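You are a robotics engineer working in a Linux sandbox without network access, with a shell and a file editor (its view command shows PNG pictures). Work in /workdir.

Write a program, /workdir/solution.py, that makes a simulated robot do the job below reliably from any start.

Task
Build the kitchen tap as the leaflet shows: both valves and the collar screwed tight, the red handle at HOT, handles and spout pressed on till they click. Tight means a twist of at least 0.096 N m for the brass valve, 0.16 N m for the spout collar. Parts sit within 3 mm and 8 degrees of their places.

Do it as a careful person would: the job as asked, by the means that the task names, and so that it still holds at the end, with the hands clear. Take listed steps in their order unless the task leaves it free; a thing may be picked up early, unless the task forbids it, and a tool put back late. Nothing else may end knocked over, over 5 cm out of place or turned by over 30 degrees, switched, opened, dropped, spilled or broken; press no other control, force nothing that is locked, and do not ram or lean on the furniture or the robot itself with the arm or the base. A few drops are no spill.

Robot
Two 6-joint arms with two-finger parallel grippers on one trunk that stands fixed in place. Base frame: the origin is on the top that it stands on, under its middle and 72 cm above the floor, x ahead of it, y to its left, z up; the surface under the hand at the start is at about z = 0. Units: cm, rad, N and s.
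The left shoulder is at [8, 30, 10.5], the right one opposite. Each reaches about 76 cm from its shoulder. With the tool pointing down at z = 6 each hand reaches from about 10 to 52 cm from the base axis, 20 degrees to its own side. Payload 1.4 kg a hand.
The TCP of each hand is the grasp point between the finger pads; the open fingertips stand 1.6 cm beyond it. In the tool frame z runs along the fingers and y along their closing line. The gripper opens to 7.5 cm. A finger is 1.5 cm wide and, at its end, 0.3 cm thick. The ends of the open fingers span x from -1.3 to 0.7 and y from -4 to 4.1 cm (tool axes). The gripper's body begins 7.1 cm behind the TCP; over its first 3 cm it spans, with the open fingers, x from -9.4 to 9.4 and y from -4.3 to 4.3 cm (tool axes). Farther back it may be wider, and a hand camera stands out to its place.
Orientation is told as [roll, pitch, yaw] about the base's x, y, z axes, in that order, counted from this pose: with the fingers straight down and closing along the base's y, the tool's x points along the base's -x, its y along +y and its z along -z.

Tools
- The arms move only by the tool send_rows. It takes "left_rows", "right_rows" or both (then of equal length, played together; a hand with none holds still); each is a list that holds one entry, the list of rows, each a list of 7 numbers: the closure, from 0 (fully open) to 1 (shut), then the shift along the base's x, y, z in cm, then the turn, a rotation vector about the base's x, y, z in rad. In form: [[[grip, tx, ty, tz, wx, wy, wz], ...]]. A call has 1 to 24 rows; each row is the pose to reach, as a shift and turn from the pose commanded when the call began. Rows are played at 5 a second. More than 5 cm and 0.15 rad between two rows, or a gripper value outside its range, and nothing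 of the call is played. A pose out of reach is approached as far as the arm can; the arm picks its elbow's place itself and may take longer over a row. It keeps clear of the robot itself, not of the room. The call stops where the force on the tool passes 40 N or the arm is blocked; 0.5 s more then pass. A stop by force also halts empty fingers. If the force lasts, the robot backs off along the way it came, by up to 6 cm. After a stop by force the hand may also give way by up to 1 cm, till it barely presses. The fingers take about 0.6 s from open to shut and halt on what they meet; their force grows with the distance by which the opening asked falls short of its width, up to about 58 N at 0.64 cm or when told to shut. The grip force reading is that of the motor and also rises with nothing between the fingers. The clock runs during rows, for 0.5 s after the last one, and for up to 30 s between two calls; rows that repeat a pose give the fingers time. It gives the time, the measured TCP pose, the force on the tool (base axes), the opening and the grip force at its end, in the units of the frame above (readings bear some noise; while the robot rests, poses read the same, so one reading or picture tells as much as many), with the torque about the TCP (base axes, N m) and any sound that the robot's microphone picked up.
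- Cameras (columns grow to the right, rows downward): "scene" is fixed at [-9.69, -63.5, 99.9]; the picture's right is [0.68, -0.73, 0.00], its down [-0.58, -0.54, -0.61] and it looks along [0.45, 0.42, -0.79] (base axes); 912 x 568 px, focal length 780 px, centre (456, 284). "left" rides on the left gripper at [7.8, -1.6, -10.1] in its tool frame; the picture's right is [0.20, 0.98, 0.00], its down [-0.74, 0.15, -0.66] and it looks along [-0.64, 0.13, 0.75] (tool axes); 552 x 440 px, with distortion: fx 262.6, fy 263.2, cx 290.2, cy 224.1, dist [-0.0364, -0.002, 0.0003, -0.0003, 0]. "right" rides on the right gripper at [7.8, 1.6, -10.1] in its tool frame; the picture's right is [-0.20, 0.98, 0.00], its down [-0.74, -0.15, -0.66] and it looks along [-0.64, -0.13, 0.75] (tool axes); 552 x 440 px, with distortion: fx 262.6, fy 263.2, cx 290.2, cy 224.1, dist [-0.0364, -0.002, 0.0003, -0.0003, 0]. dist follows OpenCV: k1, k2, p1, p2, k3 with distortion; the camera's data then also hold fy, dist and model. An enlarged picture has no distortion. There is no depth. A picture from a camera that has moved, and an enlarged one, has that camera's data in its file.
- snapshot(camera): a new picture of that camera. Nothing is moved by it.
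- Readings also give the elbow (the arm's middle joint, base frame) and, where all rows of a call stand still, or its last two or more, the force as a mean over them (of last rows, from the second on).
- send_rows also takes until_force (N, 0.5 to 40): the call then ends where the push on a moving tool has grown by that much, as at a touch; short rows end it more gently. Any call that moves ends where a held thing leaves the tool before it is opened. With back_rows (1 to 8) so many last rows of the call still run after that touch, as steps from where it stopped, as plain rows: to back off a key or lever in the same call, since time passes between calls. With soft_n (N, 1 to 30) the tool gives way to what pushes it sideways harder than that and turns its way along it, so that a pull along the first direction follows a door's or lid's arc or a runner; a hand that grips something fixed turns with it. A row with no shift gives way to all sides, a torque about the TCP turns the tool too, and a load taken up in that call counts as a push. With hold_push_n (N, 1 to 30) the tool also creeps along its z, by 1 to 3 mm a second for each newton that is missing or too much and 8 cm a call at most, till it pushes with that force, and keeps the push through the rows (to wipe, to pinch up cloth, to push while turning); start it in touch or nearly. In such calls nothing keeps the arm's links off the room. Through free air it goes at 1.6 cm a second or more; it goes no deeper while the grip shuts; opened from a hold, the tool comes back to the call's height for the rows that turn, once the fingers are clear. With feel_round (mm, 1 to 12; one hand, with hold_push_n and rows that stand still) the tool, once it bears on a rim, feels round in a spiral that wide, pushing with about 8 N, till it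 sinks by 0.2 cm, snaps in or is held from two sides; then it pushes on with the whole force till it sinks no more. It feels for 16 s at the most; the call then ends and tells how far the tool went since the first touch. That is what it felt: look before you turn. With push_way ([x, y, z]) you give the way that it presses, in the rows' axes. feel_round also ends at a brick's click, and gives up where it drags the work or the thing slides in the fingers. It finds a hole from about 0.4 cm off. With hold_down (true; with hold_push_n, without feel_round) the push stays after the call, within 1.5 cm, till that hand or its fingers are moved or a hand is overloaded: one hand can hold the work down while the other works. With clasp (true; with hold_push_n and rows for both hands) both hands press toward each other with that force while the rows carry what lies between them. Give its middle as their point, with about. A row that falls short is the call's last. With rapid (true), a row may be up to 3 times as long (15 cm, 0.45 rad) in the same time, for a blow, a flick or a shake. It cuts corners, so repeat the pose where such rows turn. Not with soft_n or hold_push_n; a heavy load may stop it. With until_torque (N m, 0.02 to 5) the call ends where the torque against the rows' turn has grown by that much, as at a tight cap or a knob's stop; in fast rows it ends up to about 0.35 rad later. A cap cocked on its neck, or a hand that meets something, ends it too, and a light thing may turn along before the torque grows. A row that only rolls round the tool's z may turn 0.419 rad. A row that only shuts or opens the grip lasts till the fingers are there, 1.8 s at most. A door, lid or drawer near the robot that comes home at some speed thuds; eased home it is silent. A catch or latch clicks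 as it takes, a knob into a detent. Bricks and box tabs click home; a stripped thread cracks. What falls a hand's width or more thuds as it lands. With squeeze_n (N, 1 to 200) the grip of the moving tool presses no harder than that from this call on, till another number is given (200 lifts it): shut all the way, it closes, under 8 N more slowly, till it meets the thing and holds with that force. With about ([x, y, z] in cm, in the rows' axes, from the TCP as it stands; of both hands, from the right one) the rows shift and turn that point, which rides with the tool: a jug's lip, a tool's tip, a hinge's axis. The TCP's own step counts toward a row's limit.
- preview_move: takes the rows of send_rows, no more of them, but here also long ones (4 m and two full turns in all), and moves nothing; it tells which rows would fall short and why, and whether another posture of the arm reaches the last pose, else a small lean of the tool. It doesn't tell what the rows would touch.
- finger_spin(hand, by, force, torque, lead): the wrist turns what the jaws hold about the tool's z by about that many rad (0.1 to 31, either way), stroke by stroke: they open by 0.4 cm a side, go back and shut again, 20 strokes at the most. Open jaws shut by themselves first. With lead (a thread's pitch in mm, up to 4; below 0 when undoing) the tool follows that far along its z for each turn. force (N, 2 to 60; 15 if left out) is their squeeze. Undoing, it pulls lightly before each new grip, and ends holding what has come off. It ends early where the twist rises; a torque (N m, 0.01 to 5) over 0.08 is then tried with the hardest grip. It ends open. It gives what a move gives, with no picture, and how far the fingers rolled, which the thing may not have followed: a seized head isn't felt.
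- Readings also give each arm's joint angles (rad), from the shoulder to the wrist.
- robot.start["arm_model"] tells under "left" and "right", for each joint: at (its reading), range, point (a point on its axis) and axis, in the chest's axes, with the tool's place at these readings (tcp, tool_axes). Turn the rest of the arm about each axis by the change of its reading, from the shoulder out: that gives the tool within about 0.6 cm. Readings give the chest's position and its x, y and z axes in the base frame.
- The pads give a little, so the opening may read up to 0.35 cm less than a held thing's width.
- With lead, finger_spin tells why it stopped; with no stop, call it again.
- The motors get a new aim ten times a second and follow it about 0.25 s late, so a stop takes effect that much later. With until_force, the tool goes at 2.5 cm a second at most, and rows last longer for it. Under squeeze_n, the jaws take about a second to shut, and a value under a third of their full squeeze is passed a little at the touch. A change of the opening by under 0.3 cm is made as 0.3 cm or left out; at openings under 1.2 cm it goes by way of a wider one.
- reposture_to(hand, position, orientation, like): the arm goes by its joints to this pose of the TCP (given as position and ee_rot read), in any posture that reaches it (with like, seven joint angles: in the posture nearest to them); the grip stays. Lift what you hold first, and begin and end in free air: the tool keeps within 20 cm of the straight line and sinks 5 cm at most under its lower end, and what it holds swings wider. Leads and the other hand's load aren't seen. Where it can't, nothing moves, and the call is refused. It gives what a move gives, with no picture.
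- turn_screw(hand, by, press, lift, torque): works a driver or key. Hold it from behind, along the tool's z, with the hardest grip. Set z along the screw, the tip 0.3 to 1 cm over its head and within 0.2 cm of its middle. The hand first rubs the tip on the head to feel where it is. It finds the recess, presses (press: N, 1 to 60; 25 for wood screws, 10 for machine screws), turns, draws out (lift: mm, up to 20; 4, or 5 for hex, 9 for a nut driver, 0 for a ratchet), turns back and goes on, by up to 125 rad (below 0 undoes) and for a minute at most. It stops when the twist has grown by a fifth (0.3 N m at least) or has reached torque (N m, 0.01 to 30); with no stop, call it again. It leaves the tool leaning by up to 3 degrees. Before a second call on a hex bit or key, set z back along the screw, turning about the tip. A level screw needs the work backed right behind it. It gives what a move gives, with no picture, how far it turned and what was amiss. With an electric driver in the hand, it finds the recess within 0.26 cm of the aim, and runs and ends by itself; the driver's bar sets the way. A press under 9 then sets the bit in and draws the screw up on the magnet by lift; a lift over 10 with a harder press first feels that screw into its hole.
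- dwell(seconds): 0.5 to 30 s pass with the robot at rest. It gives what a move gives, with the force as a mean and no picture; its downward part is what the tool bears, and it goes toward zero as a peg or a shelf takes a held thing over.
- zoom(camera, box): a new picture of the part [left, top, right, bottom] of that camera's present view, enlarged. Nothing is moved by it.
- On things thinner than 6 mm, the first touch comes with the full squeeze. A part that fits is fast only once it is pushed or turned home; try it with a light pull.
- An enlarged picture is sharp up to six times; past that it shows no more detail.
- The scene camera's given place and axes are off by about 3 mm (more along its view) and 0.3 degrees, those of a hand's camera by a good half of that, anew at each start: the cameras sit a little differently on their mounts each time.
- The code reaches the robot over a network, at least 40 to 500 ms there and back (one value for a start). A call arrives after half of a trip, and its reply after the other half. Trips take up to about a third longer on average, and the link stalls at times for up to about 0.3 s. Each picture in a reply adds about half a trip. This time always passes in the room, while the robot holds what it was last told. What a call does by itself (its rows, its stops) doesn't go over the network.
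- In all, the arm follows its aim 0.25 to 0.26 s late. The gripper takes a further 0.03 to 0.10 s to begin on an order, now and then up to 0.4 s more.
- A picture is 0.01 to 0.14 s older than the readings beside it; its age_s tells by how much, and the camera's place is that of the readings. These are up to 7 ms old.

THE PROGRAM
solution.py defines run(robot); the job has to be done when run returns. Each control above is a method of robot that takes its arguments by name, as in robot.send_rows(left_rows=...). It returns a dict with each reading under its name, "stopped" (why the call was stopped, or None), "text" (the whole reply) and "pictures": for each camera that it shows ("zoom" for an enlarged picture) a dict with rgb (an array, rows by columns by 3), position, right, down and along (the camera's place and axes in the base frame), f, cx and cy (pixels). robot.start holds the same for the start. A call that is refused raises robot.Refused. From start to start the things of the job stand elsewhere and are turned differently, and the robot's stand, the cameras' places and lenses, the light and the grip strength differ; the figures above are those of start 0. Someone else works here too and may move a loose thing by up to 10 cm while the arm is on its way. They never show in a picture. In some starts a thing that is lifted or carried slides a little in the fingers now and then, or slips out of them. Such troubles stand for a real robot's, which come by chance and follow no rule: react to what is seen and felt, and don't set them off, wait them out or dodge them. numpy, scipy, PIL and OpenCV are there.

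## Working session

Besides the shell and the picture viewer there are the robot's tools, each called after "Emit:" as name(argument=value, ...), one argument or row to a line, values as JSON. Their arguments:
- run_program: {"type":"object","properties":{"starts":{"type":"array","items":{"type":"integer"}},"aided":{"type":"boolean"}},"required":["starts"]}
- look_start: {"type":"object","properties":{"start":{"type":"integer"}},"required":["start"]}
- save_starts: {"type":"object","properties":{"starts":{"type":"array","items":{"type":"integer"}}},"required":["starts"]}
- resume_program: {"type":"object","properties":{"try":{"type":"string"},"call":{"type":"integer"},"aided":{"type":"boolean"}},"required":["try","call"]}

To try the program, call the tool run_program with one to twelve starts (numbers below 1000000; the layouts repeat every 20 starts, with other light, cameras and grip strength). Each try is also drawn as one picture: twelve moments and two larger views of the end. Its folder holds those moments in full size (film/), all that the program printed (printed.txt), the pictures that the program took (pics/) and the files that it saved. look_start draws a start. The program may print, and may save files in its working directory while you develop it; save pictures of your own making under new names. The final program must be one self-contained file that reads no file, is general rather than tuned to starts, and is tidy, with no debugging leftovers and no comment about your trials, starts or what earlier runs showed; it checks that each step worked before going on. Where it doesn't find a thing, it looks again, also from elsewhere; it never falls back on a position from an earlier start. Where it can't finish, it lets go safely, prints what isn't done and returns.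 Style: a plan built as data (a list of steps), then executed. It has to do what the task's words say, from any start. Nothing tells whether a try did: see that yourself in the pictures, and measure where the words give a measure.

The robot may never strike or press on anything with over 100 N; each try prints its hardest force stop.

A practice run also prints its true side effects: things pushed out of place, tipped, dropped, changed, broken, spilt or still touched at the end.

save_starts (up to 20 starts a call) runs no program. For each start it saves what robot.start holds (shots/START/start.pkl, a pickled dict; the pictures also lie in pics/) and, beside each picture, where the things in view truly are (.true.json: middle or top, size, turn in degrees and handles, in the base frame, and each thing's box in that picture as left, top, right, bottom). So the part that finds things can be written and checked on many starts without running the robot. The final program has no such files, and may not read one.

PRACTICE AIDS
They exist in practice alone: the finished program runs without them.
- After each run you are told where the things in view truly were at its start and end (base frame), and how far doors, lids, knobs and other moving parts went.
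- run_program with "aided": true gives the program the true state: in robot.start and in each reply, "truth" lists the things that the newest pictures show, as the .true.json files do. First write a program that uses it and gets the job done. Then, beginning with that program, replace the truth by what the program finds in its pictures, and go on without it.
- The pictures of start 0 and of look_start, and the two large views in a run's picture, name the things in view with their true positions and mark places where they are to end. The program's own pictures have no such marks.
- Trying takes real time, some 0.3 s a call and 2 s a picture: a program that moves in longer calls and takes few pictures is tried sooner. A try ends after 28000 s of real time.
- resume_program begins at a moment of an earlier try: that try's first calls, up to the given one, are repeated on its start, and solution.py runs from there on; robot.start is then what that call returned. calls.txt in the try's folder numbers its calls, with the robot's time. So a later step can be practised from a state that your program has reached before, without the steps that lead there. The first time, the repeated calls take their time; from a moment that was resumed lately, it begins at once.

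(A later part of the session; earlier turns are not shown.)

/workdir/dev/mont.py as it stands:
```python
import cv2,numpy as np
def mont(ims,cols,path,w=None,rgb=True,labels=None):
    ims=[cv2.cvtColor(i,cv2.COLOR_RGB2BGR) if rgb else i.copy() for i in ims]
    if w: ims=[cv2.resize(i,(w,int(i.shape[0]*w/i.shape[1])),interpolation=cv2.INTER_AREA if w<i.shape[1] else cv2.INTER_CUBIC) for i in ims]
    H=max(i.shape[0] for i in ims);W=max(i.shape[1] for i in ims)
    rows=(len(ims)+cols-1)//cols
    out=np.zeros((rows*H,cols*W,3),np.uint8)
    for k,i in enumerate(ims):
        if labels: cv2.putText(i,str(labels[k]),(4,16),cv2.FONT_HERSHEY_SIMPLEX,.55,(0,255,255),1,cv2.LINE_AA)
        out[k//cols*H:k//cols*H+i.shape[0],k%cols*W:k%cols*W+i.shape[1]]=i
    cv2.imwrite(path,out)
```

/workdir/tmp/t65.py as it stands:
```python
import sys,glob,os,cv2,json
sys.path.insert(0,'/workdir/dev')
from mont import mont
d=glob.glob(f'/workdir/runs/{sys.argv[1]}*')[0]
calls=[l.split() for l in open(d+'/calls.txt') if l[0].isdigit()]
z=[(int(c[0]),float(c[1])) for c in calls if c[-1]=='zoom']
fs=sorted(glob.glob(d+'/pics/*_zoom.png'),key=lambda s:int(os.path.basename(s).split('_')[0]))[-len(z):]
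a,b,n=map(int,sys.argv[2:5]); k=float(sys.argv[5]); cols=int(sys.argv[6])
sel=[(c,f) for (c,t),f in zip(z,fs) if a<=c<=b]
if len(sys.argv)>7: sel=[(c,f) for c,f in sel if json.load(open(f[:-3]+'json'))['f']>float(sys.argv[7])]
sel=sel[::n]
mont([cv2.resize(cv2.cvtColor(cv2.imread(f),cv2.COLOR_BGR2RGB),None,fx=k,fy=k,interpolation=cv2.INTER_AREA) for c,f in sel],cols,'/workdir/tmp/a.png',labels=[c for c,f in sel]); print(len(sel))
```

```bash
cd /workdir; sed -n '690,770p' runs/033_start114/calls.txt | cut -c1-150; python3 tmp/t65.py 033_start114 690 775 1 0.45 6
```

```text
690 1463.5 s zoom
691 1466.0 s send_rows
692 1467.8 s send_rows
693 1467.8 s zoom
694 1469.9 s send_rows
695 1470.0 s zoom
696 1472.0 s send_rows
697 1473.2 s send_rows
698 1473.3 s zoom
699 1474.6 s send_rows
700 1475.6 s send_rows
701 1478.2 s send_rows
702 1478.3 s zoom
703 1481.0 s send_rows
704 1481.1 s zoom
705 1486.2 s send_rows
706 1487.2 s send_rows
707 1492.7 s send_rows
708 1494.1 s send_rows
709 1495.0 s send_rows
710 1495.1 s zoom
711 1495.9 s zoom
712 1496.8 s zoom
713 1501.1 s send_rows
714 1503.1 s send_rows
715 1504.1 s send_rows
716 1504.2 s zoom
717 1505.0 s zoom
718 1508.4 s send_rows
719 1508.5 s zoom
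720 1509.4 s zoom
721 1513.0 s send_rows
722 1513.1 s zoom
723 1514.1 s zoom
724 1517.8 s send_rows
725 1519.4 s send_rows
726 1521.0 s send_rows
727 1522.4 s send_rows
728 1523.8 s send_rows
729 1523.9 s zoom
730 1524.9 s zoom
731 1528.9 s send_rows
732 1530.3 s send_rows
733 1531.9 s send_rows
734 1533.5 s send_rows
735 1535.1 s send_rows
736 1536.7 s send_rows
737 1538.3 s send_rows
738 1540.1 s send_rows
739 1541.9 s send_rows
740 1543.5 s send_rows
741 1544.8 s send_rows
742 1544.9 s zoom
743 1546.2 s send_rows
744 1547.2 s send_rows
745 1548.4 s send_rows
746 1553.8 s send_rows
747 1555.2 s send_rows
748 1556.2 s send_rows
749 1557.6 s send_rows
750 1559.6 s send_rows
751 1563.5 s send_rows
752 1564.8 s send_rows
753 1568.7 s send_rows
754 1569.7 s send_rows
755 1569.8 s zoom
756 1574.2 s send_rows
757 1575.2 s send_rows
758 1575.3 s zoom
759 1579.8 s send_rows
760 1580.8 s send_rows
761 1580.9 s zoom
762 1581.7 s zoom
763 1586.6 s send_rows
764 1587.6 s send_rows
765 1591.4 s send_rows
766 1592.7 s send_rows
767 1592.8 s zoom
768 1593.7 s zoom
769 1595.0 s send_rows
770 1596.0 s send_rows
24
```

View /workdir/tmp/a.png

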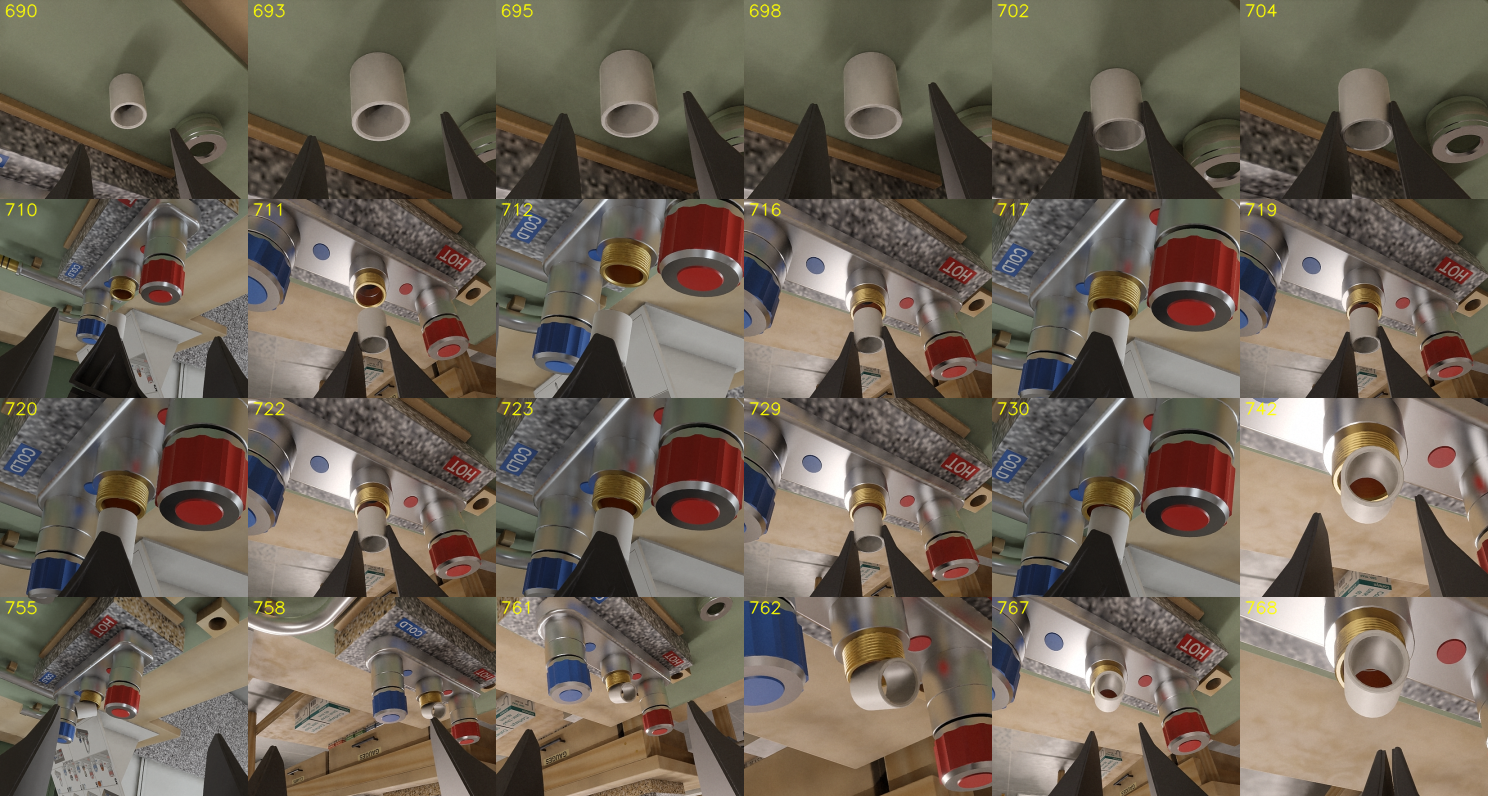

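```bash
cd /workdir; cat src/40_hand.py
```

```text
# ---------------------------------------------------------------- one hand

WIDE, MEDIUM, CLOSE = (0, 0, 552, 440), (120, 10, 460, 282), (190, 100, 390, 260)  # parts of the picture
TILES = [(left, 0, left + 340, 272) for left in (0, 106, 212)]
FINGERTIPS = TIP * UP
OUT_OF_REACH, SLIPPED = "out of reach", "left the tool"  # what replies say


class Hand:
    """Moves one arm by poses in the true frame; its camera keeps the readings' error known."""

    def __init__(self, robot, side):
        self.robot, self.side = robot, side
        start = robot.start
        self.arm = Arm(start["arm_model"][side], frame(clean(np.array(start["chest axes"]).T), start["chest position"]))
        self.clicked = False
        self.note(start)
        self.read = frame(self.arm.tool[:3, :3], self.read[:3, 3])
        self.aim = self.read.copy()  # the pose last commanded
        self.mount = inv(self.read) @ self.camera_pose(start["pictures"][side])
        self.mount_error = np.zeros(3)
        self.twist, self.shift = np.eye(3), np.zeros(3)  # from read to true
        self.lost = True  # it has no bearings from the tap
        self.closure, self.squeeze = 0.0, 200
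        self.part, self.hold = None, None  # the held part, and its pose in the tool's frame
        self.error_at_source = None  # twist and shift where that part was taken

    # -- readings

    def note(self, reply):
        self.clicked |= "snap" in reply["text"]
        angles = reply[self.side + "_ee_rot"]
        self.read = frame(Rotation.from_euler("xyz", angles).as_matrix() @ TOOL_DOWN, reply[self.side + "_position"])
        self.force = np.array(reply[self.side + "_wrist_force"], float)
        self.torque = np.array(reply[self.side + "_torque"], float)
        self.width = reply[self.side + "_grip_width"]

    @property
    def pose(self):
        return frame(self.twist @ self.read[:3, :3], self.read[:3, 3] + self.shift)

    @property
    def load(self):
        """The pose of the held part."""
        return self.pose @ self.hold

    @property
    def holding(self):
        return self.part is not None and self.width > self.part.how.width - 0.5

    def as_read(self, pose):
        return frame(self.twist.T @ pose[:3, :3], pose[:3, 3] - self.shift)

    def correct(self, change, views=()):
        """Takes in that the hand is truly at change @ pose."""
        true = change @ self.pose
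        self.twist, self.shift = clean(true[:3, :3] @ self.read[:3, :3].T), true[:3, 3] - self.read[:3, 3]
        for view in views:
            view.correct(change)

    def margin(self, pose):
        return self.arm.margin(self.as_read(pose))

    def within_reach(self, pose):
        """The pose, leaning outward or inward about the fingertips as far as the wrist needs it."""
        axis = rot(self.arm.bearing(pose[:3, 3]) * UP) @ (0, -1, 0)
        for lean in sorted(range(48, -49, -3), key=abs):
            leaning = turned(pose, lean * DEG * axis, carry(pose, FINGERTIPS))
            if self.margin(leaning) > 0.03:
                return leaning
        return pose

    @property
    def lag(self):
        """How far the commanded pose is ahead of the hand: shift, and turn about the vertical."""
        return np.r_[self.aim[:3, 3] - self.read[:3, 3], rotvec(self.aim[:3, :3] @ self.read[:3, :3].T)[2]]

    # -- pictures

    @staticmethod
    def camera_pose(picture):
        return frame(clean(np.array([picture["right"], picture["down"], picture["along"]]).T), picture["position"])

    def look(self, box=MEDIUM):
        reply = self.robot.zoom(camera=self.side, box=list(box))
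        self.clicked |= "snap" in reply["text"]
        picture = reply["pictures"]["zoom"]
        self.read = self.camera_pose(picture) @ inv(self.mount)
        return View(picture, self.pose @ shifted(self.mount, self.mount_error), self.pose, self.width)

    def box_round(self, point, half_width):
        """The part of the camera's picture that shows so many cm to either side of a point."""
        seen = carry(inv(self.pose @ self.mount), point)
        half = np.clip(263 * half_width / norm(seen), 46, 270) * np.array([1, 0.8])
        middle = np.clip((290, 224) + 263 * seen[:2] / max(seen[2], 1), half, (552, 440) - half)
        return [int(v) for v in (*middle - half, *middle + half)]

    def find_fingers(self):
        """Measures where the camera really sits, from the outline of the open fingers."""
        view = self.look((170, 120, 410, 312))
        view.width = None
        pose, score = fit([view], finger_shape(self.width), view.tool, 0.004, 0.25, pivot=view.eye)
        if score > 0.45:
            self.mount_error -= carry(inv(view.tool) @ pose, FINGERTIPS) - FINGERTIPS
        return score > 0.45

    # -- moves

    def send(self, aims, closures=None, **options):
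        """Plays commanded poses as rows. Gives the reason if they were cut short."""
        closures = [self.closure] * len(aims) if closures is None else closures
        for first in range(0, len(aims), 24):
            batch = list(zip(aims, closures))[first:first + 24]
            rows = [np.r_[closure, aim[:3, 3] - self.aim[:3, 3], rotvec(aim[:3, :3] @ self.aim[:3, :3].T)].tolist()
                    for aim, closure in batch]
            reply = self.robot.send_rows(**{self.side + "_rows": [rows]}, squeeze_n=self.squeeze, **options)
            self.note(reply)
            self.aim, self.closure = batch[-1]
            if reply["stopped"] or OUT_OF_REACH in reply["text"]:
                self.aim = self.read.copy()  # the robot goes on from where it got to
                return reply["stopped"] or OUT_OF_REACH
        return None

    def rows_to(self, aims, pace=2.5, turn_pace=0.13):
        """Commanded poses along straight lines through the aims."""
        rows, last = [], self.aim
        for aim in aims:
            turn = norm(rotvec(aim[:3, :3] @ last[:3, :3].T))
            count = int(max(norm(aim[:3, 3] - last[:3, 3]) / pace, turn / turn_pace)) + 1
            rows += [between(last, aim, share) for share in np.arange(1, count + 1) / count]
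            last = aim
        return rows

    def play(self, aims, pace=2.5, width=None):
        """Plays a move that nothing should stop. Gives whether all of it was played."""
        rows = self.rows_to(aims, pace)
        closure = self.closure if width is None else 1 - width / OPEN
        stop = self.send(rows + rows[-1:], [closure] * (len(rows) + 1))
        if stop not in (None, OUT_OF_REACH) and not (SLIPPED in stop and self.holding):
            raise Trouble(f"the {self.side} arm was stopped: {stop}")
        return stop is None

    def glide(self, *goals, pace=2.5, width=None):
        """Goes through free air, to within some millimetres."""
        return self.play([self.as_read(goal) for goal in goals], pace, width)

    def aim_for(self, goal):
        """What to command for a goal nearby, if the arm goes on trailing its aim as it does now."""
        goal = self.as_read(goal)
        return frame(clean(goal[:3, :3] @ self.read[:3, :3].T @ self.aim[:3, :3]),
                     goal[:3, 3] - self.read[:3, 3] + self.aim[:3, 3])

    def nudge(self, goal, pace=0.6):
        self.play([self.aim_for(goal)], pace)

    def settle(self, goal, point, aside, high):
        """Creeps in free air till the point (tool frame) is where the goal puts it."""
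        for _ in range(7):
            miss = carry(goal, point) - carry(self.pose, point)
            askew = norm(rotvec(goal[:3, :3] @ self.pose[:3, :3].T)) > 1.2 * DEG
            if norm(miss[:2]) < aside and abs(miss[2]) < high and not askew:
                break
            rises = miss[2] > high
            miss[2] *= 1.0 if rises else 0.75 * (miss[2] < -high / 2)
            step = shifted(self.pose, miss)
            if askew:
                step = turned(step, rotvec(goal[:3, :3] @ step[:3, :3].T), carry(step, point))
            hop = [raised(step, 0.8)] * int(rises)  # the shoulder sticks, so a height is best reached from above
            self.play([self.aim_for(pose) for pose in hop + [step]], max(0.12, norm(miss) / 6))

    def circle(self, radius):
        """Rubs once round a level circle."""
        angles = np.arange(13) * np.pi / 6
        self.play([shifted(self.aim, radius * np.array([np.cos(a), np.sin(a), 0])) for a in angles] + [self.aim])

    def bear(self, aim):
        """Plays a move against something that resists. Gives whether the arm kept it up."""
        rows = self.rows_to([aim], 0.25)
        return self.send(rows + rows[-1:]) is None and self.force[2] < 34

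    def push(self, pose, force):
        """Bears down with about this force, the tool being held up at this pose."""
        return self.bear(self.arm.pushing(self.as_read(pose), -force * UP))

    def relax(self):
        """Stops pushing."""
        self.play([self.read])

    def grip(self, squeeze):
        self.squeeze = squeeze
        self.send([self.aim] * 7, [1.0] * 7)

    def spread(self, width):
        self.send([self.aim] * 3, [max(0.0, 1 - width / OPEN)] * 3)
```

```bash
cd /workdir; python3 tmp/t65.py 033_start114 722 742 1 1.3 3; cat mk.sh; cat body.py; ls dev; ls runs | tr '\n' ' '
```

```text
5
#!/bin/bash
# mk.sh [run mark]
cd /workdir
python3 - "$@" <<'P' > tmp/resume.py
import sys,glob,pickle,base64
if len(sys.argv)>1:
    d=sorted(glob.glob(f'runs/{sys.argv[1]}*'))[-1]; c,b=pickle.load(open(d+'/dbg.pkl','rb'))['marks'][sys.argv[2]]
    print('RESUME =',(sys.argv[2],c,base64.b64encode(b).decode())); print('resume',d,'call',c,file=sys.stderr)
else: print('RESUME = None')
P
cat src/*.py tmp/resume.py dev/hooks.py body.py > solution.py; python3 -m py_compile solution.py && date
def run(robot):
    dev_run(robot, 8, 2)
ba.py
ba2.py
body_seq.py
f.sh
fit0.py
hooks.py
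kin.py
lint.py
mont.py
parts0.py
plot.py
pr.sh
rect.py
show.py
spout.py
sv.py
xl.py
002_start1 003_start5 004_start18 004_start19 004_start2 004_start7 005_start5 006_start7 007_start5 008_start5 009_start5 010_start5 011_start5 012_start5 013_start5 014_start5 015_start5 016_start5 017_start5 018_start5 019_start5 020_start5 021_start0 021_start11 021_start14 021_start17 021_start3 021_start8 022_start1 022_start10 022_start12 022_start4 022_start6 022_start9 023_start1 023_start4 024_start20 024_start21 024_start22 024_start23 024_start24 024_start25 024_start26 024_start27 024_start28 024_start29 024_start30 024_start31 025_start22 025_start24 026_start22 027_start22 028_start32 028_start33 028_start34 028_start35 028_start36 028_start37 028_start38 028_start39 028_start40 028_start41 028_start42 028_start43 029_start100 029_start101 029_start102 029_start103 029_start104 029_start105 029_start106 029_start107 029_start108 029_start109 029_start110 029_start111 030_start32 031_start32 032_start32 033_start112 033_start113 033_start114 033_start115 033_start116 033_start117 033_start118 033_start119 033_start120 033_start121 033_start122 033_start123 
```

View /workdir/tmp/a.png

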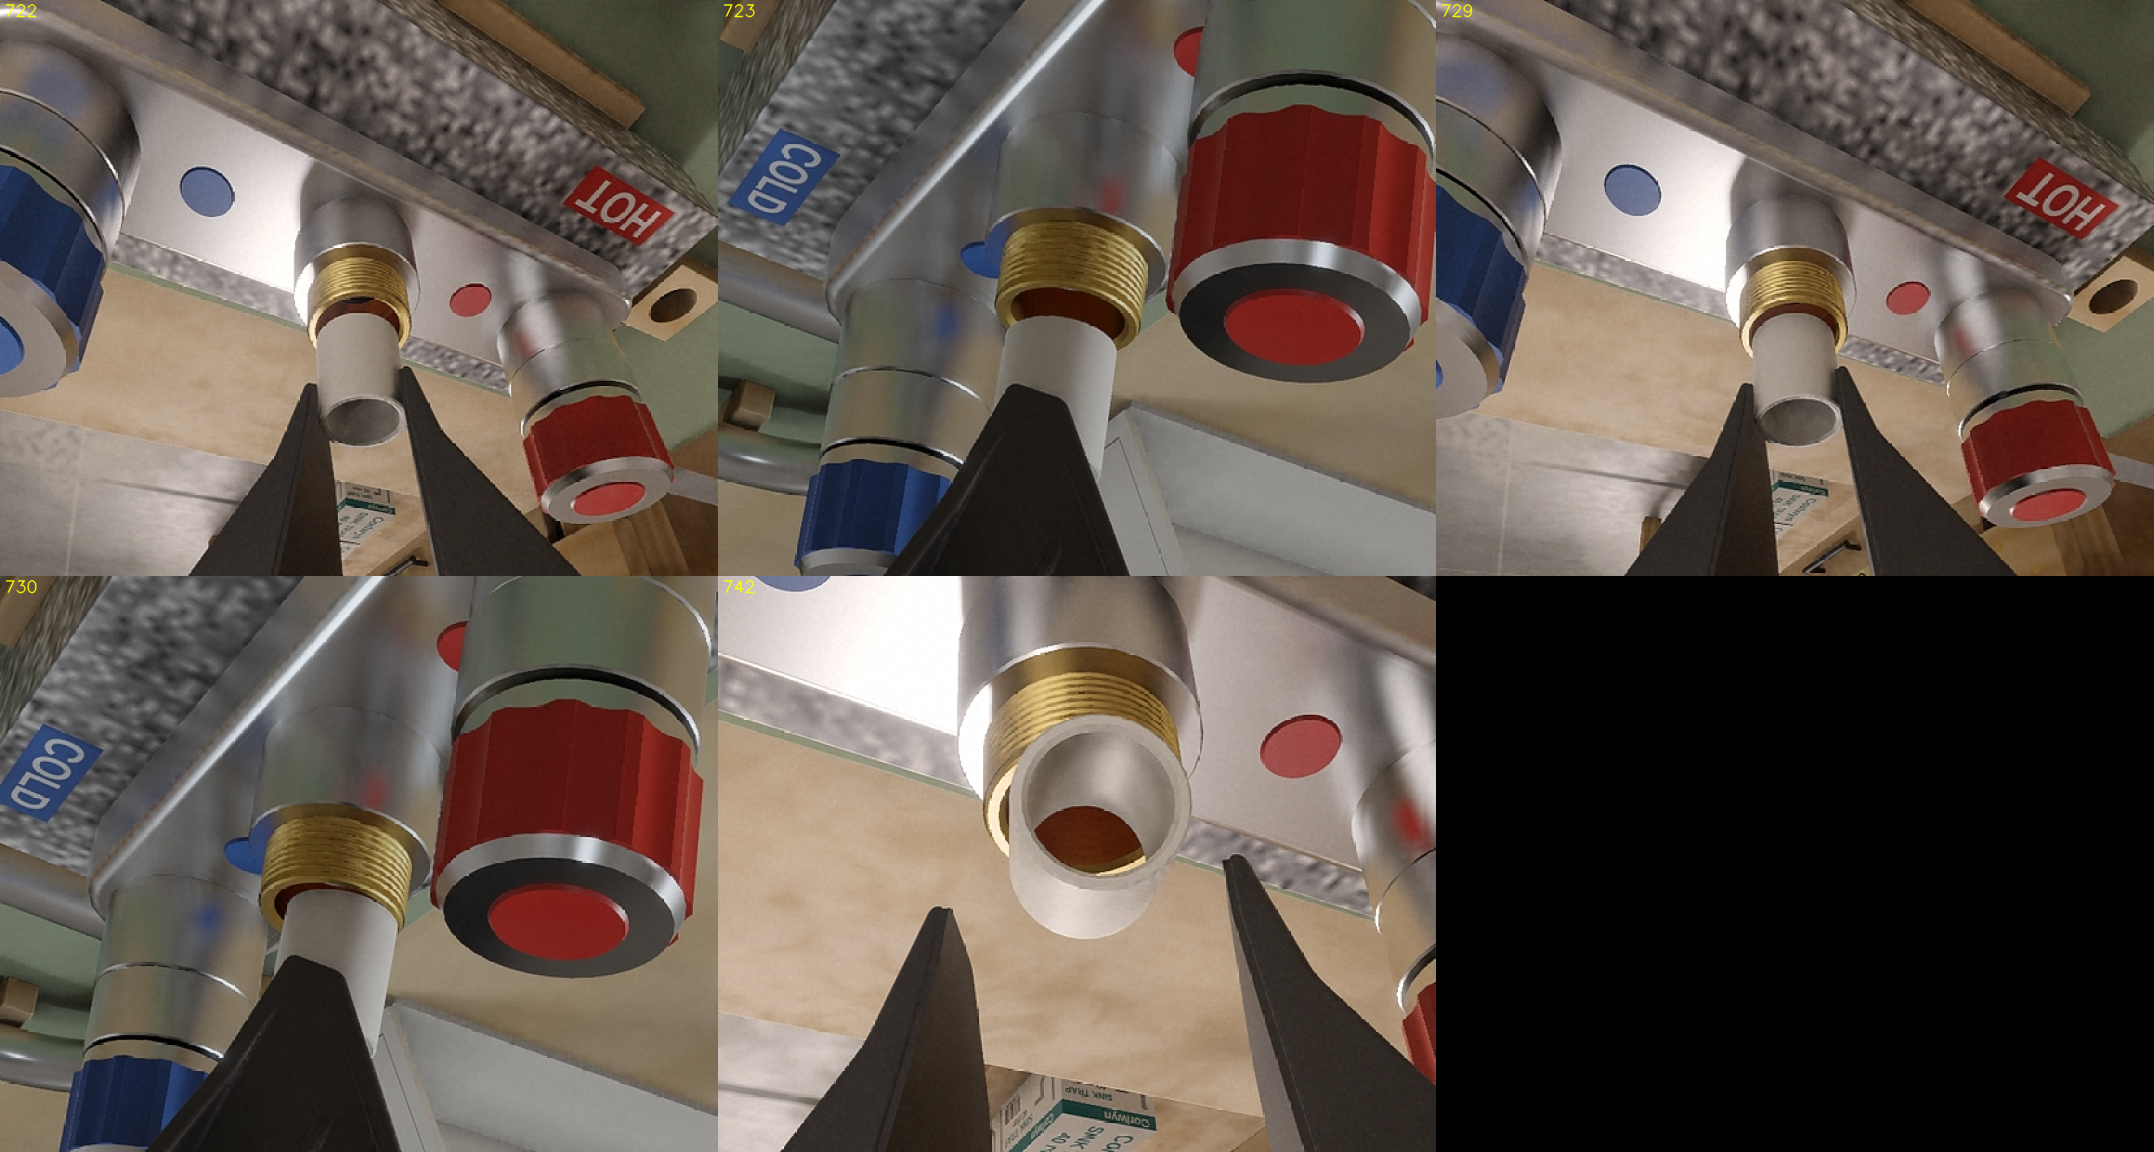

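```bash
cd /workdir; cat dev/hooks.py; cat src/10_geometry.py | sed -n '/^class Arm/,$p'
```

```text
# ================= development hooks (not part of the final program)
import pickle, time, traceback
np.set_printoptions(precision=2, suppress=True, linewidth=200)
DBG = dict(fits=[], calls=0, log=[], last=None, verbose=False, truth={}, depth=0, marks={})
_LOG = []
_print = print
def print(*a):
    t = ' '.join(map(str, a)); _LOG.append(t)
    if t.startswith(('!!!!', 'LEFT')): _print(t[:230])
def shape_name(s):
    if s.middle == TAP.middle: return 'tap'
    return 'foot' if s is SPOUT_FOOT else next((k for k, v in SHAPES.items() if v is s), 'other')
class Spy:
    def __init__(s, robot): s._r = robot; s.start = robot.start; s.Refused = robot.Refused
    def __getattr__(s, name):
        f = getattr(s._r, name)
        def call(**kw):
            r = f(**kw); DBG['calls'] += 1; DBG['last'] = r
            for p in r.get('pictures', {}).values(): p['call'] = DBG['calls']
            DBG['log'].append((DBG['calls'], name, kw, {k: v for k, v in r.items() if k not in ('pictures',)}))
            extra = [l for l in r['text'].split('\n') if not l.startswith(('time_s', 'head pan', 'stops so far', 'left_', 'right_', 'chest', 'left joints', 'right joints'))] if name != 'zoom' else [l for l in r['text'].split('\n') if 'heard' in l]
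            if extra or r.get('stopped'): print(f"   [{DBG['calls']}] {name}:", r.get('stopped'), extra)
            return r
        return call
_vinit = View.__init__
def _vi(self, picture, *a, **k):
    _vinit(self, picture, *a, **k); self.call = picture.get('call'); DBG['view'] = self
View.__init__ = _vi
_fit = fit
def fit(views, shape, guess, turn_spread, shift_spread, pivot=None, others=(), starts=None):
    pose, score = _fit(views, shape, guess, turn_spread, shift_spread, pivot, others, starts)
    c = contrast(views[0], shape, pose, others)
    DBG['fits'].append(dict(views=[dict(call=v.call, f=v.focal, c=v.centre, camera=v.camera, tool=v.tool, width=v.width, strangers=v.strangers) for v in views],
        shape=shape_name(shape), guess=guess, turn=turn_spread, shift=shift_spread, pivot=pivot, others=[(shape_name(s), p) for s, p in others], starts=starts, pose=pose, score=score, contrast=c))
    m = shape.middle if pivot is None else carry(inv(guess), pivot)
    print(f"   fit#{len(DBG['fits'])-1} {[v.call for v in views]} {shape_name(shape)} {score:.2f} c{c:.2f} n{len(views[0].outline(shape, pose, others)[0])} d={carry(pose,m)-carry(guess,m)} rot={rotvec(pose@inv(guess))/DEG}")
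    return pose, score
def plain(o, memo):
    if isinstance(o, Spy): return ('#robot',)
    if isinstance(o, Shape): return ('#shape', shape_name(o))
    if isinstance(o, View): return None
    if isinstance(o, dict): return {k: plain(v, memo) for k, v in o.items() if k not in ('pictures', 'truth')}
    if isinstance(o, (list, tuple)): return type(o)(plain(v, memo) for v in o)
    if type(o).__name__ in globals() and hasattr(o, '__dict__') and not callable(o):
        if id(o) in memo: return ('#ref', id(o))
        memo[id(o)] = 1
        return ('#obj', type(o).__name__, id(o), plain(o.__dict__, memo))
    return o
def unplain(o, robot, memo):
    if isinstance(o, tuple) and o and isinstance(o[0], str) and o[0].startswith('#'):
        if o[0] == '#robot': return robot
        if o[0] == '#shape': return TAP if o[1] == 'tap' else SHAPES[o[1]]
        if o[0] == '#ref': return memo[o[1]]
        x = object.__new__(globals()[o[1]]); memo[o[2]] = x; x.__dict__.update(unplain(o[3], robot, memo)); return x
    if isinstance(o, dict): return {k: unplain(v, robot, memo) for k, v in o.items()}
    if isinstance(o, (list, tuple)): return type(o)(unplain(v, robot, memo) for v in o)
    return o
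def checkpoint(name, state):
    while name in DBG['marks']: name += '+'
    DBG['marks'][name] = (DBG['calls'], pickle.dumps(plain(state, {}))); print(f"== mark {name} at call {DBG['calls']}")
def restored(robot):
    import base64
    if not RESUME: return None
    DBG['calls'] = RESUME[1]; DBG['last'] = robot.start
    return unplain(pickle.loads(base64.b64decode(RESUME[2])), robot, {})
def st(h, tag=''):
    print(f"[{DBG['calls']}] {tag} | {h.side[0]} tcp {h.pose[:3,3]} yaw {yaw_of(h.pose)/DEG:.1f} lag {h.aim[:3,3]-h.read[:3,3]} {rotvec(h.aim[:3,:3]@h.read[:3,:3].T)/DEG} F {h.force} w {h.width}")
def dump():
    open('log.txt', 'w').write('\n'.join(_LOG) + '\n')
    pickle.dump(dict(fits=DBG['fits'], log=DBG['log'], marks=DBG['marks'], peeks=DBG.get('peeks')), open('dbg.pkl', 'wb'))
def truth(name):
    for _, _, _, r in DBG['log'][:-6:-1]:
        t = r.get('truth', [])
        t = [(x['centre'], x.get('yaw'), x.get('tilt')) for x in (t.get('things', []) if isinstance(t, dict) else t) if name in x['name']]
        if t: return t
    return []
def near(pose, kind):
    c = carry(pose, [0, 0, HANDLING[kind].height / 2]) if kind != 'spout' else carry(pose, [-6.45, 0, 10.75])
    ts = truth({'valve': 'brass', 'red handle': 'red tap', 'blue handle': 'blue tap', 'spout': 'swan'}.get(kind, kind))
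    tap = truth('tap body')
    if tap and DBG.get('job') and DBG['job'].tap is not None and abs(tap[0][1] + 90) < .6:
        DBG['world'] = upright(*tap[0][0][:2], 0) @ inv(DBG['job'].tap)
    W = DBG.get('world', np.eye(4)); c = carry(W, c)
    s = f"{kind} est {c} lean {lean_of(pose)/DEG:.1f}" + (f" yaw {yaw_of(W @ pose)/DEG:.1f}" if kind == 'spout' else '')
    return s + (f" true {min(ts, key=lambda t: norm(t[0] - c))}" if ts else '')
def after(cls, name, report):
    old = getattr(cls, name); static = isinstance(cls.__dict__.get(name), staticmethod)
    def new(*a, **k):
        r = old(*a, **k); report(r, *a, **k); return r
    setattr(cls, name, staticmethod(new) if static else new)
def _parts(job):
    for p in job.parts:
        if not p.done: print('   known', near(p.pose, p.kind))
after(Bench, 'find_tap', lambda r, j: print('tap', j.tap[:3, 3], yaw_of(j.tap) / DEG, [(h.shift, rotvec(h.twist) / DEG, h.mount_error) for h in j.hands]))
after(Bench, 'search', lambda r, j, k: _parts(j))
after(Bench, 'identify', lambda r, j, v, w, place, g, o: print('  identify', place, [k for k, _ in g], '->', r and r.kind))
after(Bench, 'spout_from_foot', lambda r, v, f, o: print('  glints', [round(max(contrast(v, SPOUT_GLINTS, turned(f @ upright(0, 0, 0, flip), yaw * DEG * UP, f[:3, 3]), o) for yaw in range(-8, 9, 2)), 2) for flip in (0, np.pi)]))
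after(Bench, 'locate', lambda r, j, h, p, *a: st(h, ' locate ' + near(p.pose, p.kind)))
after(Bench, 'follow', lambda r, j, h, p, *a: st(h, f' follow {r:.2f} ' + near(p.pose, p.kind)))
after(Bench, 'fit_hold', lambda r, j, h, v: st(h, f' hold{len(v)} foot {h.load[:3,3]} ' + near(h.load, h.part.kind)))
after(Job, 'plan_carry', lambda r, j, p, s: print('plan', p.kind, s, r[0].side, 'tilt', round(180 - lean_of(p.pose @ r[1]) / DEG), 'pick', round(yaw_of(p.pose @ r[1]) / DEG), 'place', round(yaw_of(j.seat(s, 0, r[2]) @ r[1]) / DEG)))
after(Job, 'lower', lambda r, j, h, g: st(h, f'lowered short {r:.2f} {h.load[:2,3]-g[:2,3]}'))
after(Job, 'tighten', lambda r, h, a, t: st(h, f'tighten {r} T {DBG["last"][h.side + "_torque"]}'))
after(Job, 'peek', lambda r, j, p: print('peek', r, near(p.pose, p.kind)))
after(Job, 'sits_true', lambda r, j, h, g: print(f'sits_true {r} {h.part.kind} {h.load[:3,3]-g[:3,3]} lean {lean_of(h.load)/DEG:.1f}'))
after(Bench, 'follow_spout', lambda r, j, p, hs, l: print(f"[{DBG['calls']}] spout", near(p.pose, p.kind), f'z {p.pose[2,3]:.2f}', rotvec(inv(j.tap) @ p.pose) / DEG))
after(Hand, 'bear', lambda r, h, a: st(h, f' bear {r}' + (f' foot {h.load[2,3]:.2f}' if h.part else '')))
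_among = fit_pivoting
def fit_pivoting(views, shape, guess, pivot, turn, shift, others):
    pose, score = _among(views, shape, guess, pivot, turn, shift, others)
    DBG['fits'].append(dict(views=[dict(call=v.call, f=v.focal, c=v.centre, camera=v.camera, tool=v.tool, width=v.width, strangers=v.strangers) for v in views],
        shape=shape_name(shape), guess=guess, spread=(pivot, turn, shift), among=True, tap=DBG['job'].tap, truth=truth('swan'), world=DBG.get('world'), others=[(shape_name(s), p) for s, p in others], pose=pose, score=score, contrast=contrast(views[0], shape, pose, others)))
    print(f"   fit#{len(DBG['fits'])-1} {[v.call for v in views]} among {score:.2f}")
    return pose, score
after(Hand, 'circle', lambda r, h, a: st(h, f' circle {a:.2f}' + (f' foot {h.load[:3,3]}' if h.part else '')))
after(Bench, 'route', lambda r, j, h, g, p: print(f'   route {h.side[0]} {h.pose[:3,3].round()} -> {g[:3,3].round()} top {max(q[2,3] for q in r):.0f} gap {min(j.gap(carry(q, p), h.part) for q in r[3:-1]):.1f}') if max(q[2,3] for q in r) > 27 else None)
after(Hand, 'push', lambda r, h, p, f: _LOG.__setitem__(-1, _LOG[-1].replace('bear', f'push {f}')))
after(Job, 'put', lambda r, j, p, s: checkpoint(f'{sum(q.done for q in j.parts)}p', j))
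_perform = Job.perform
def _perf(job, step, kinds):
    DBG['job'] = job; n = sum(q.done for q in job.parts); checkpoint(str(n), job); print('#### step', n, step)
    try: _perform(job, step, kinds)
    except Exception as e:
        checkpoint(f'{n}x', job); print('!!!! trouble', repr(e), [f'{f.name}:{f.lineno}' for f in traceback.extract_tb(e.__traceback__) if f.name != 'new'][1:]); raise
Job.perform = _perf
def dev_run(robot, last=10, attempts=5, empty_peek=False):
    global ATTEMPTS
    ATTEMPTS = attempts; robot = Spy(robot); troubles = (Trouble, robot.Refused)
    try:
        job = restored(robot)
        if not job: job = Job(robot); job.prepare()
        DBG['job'] = job; first = sum(p.done for p in job.parts)
        kinds = [s.kind for s in PLAN]
        if empty_peek: job.find_tap(); job.peek(Part('limiter', job.seat('middle', DECK), 'middle'))
        perform = job.perform
        class Plan(list): pass
        Job.perform = lambda j, step, k: _perf(j, step, kinds)
        if RESUME and 'x' in RESUME[0]: job.free_hands(); job.review(PLAN[first], False)
        left = execute(job, PLAN[first:last], troubles)
        checkpoint('end', job)
        if last == 10: job.free_hands()
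        print('LEFT', [str(s) for s in left])
    finally: dump()
class Arm:
    """Kinematics of one arm."""

    STIFFNESS = np.array([80, 80, 80, 40, 10, 10]) * 100.0  # of the joints, N cm / rad

    def __init__(self, model, chest):
        used = [i for i, axis in enumerate(model["axis"]) if norm(axis) > 0.5]
        self.rest = np.array(model["at"])[used]
        self.limits = np.array(model["range"])[used]
        self.points = carry(chest, np.array(model["point"])[used])
        self.axes = unit(np.array(model["axis"])[used]) @ chest[:3, :3].T
        self.tool = chest @ frame(clean(np.array(model["tool_axes"]).T), model["tcp"])
        self.base = self.points[0, :2]

    def forward(self, joints):
        """The tool's pose and the Jacobian (shift above turn)."""
        link = np.eye(4)
        points, axes = [], []
        for point, axis, angle in zip(self.points, self.axes, joints - self.rest):
            points.append(carry(link, point))
            axes.append(link[:3, :3] @ axis)
            link = link @ turned(np.eye(4), axis * angle, point)
        pose = link @ self.tool
        return pose, np.hstack([np.cross(axes, pose[:3, 3] - points), axes]).T

    def inverse(self, pose):
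        """Joint angles for a pose, limits aside, or None."""
        joints = self.rest.copy()
        joints[0] += self.axes[0, 2] * self.bearing(pose[:3, 3])
        for _ in range(40):
            now, jacobian = self.forward(joints)
            error = np.r_[pose[:3, 3] - now[:3, 3], rotvec(pose[:3, :3] @ now[:3, :3].T)]
            if norm(error[:3]) < 1e-4 and norm(error[3:]) < 1e-5:
                return joints
            step = np.linalg.lstsq(jacobian, error, rcond=1e-6)[0]
            joints += step * min(1.0, 0.4 / np.abs(step).max())
        return None

    def margin(self, pose):
        """How far the joints stay from their ends at this pose; below zero it is out of reach."""
        joints = self.inverse(pose)
        if joints is None:
            return -1.0
        room = np.minimum(joints - self.limits[:, 0], self.limits[:, 1] - joints)
        room[2] = min(room[2], joints[2] - 0.45)  # keep the elbow from straightening
        return room.min()

    def pushing(self, pose, force):
        """What to command so that the soft joints bear this force with the tool at this pose."""
        joints = self.inverse(pose)
        if joints is None:
            raise Trouble("the place is out of reach")
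        return self.forward(joints + force @ self.forward(joints)[1][:3] / self.STIFFNESS)[0]

    def bearing(self, point):
        return np.arctan2(point[1] - self.base[1], point[0] - self.base[0])
```

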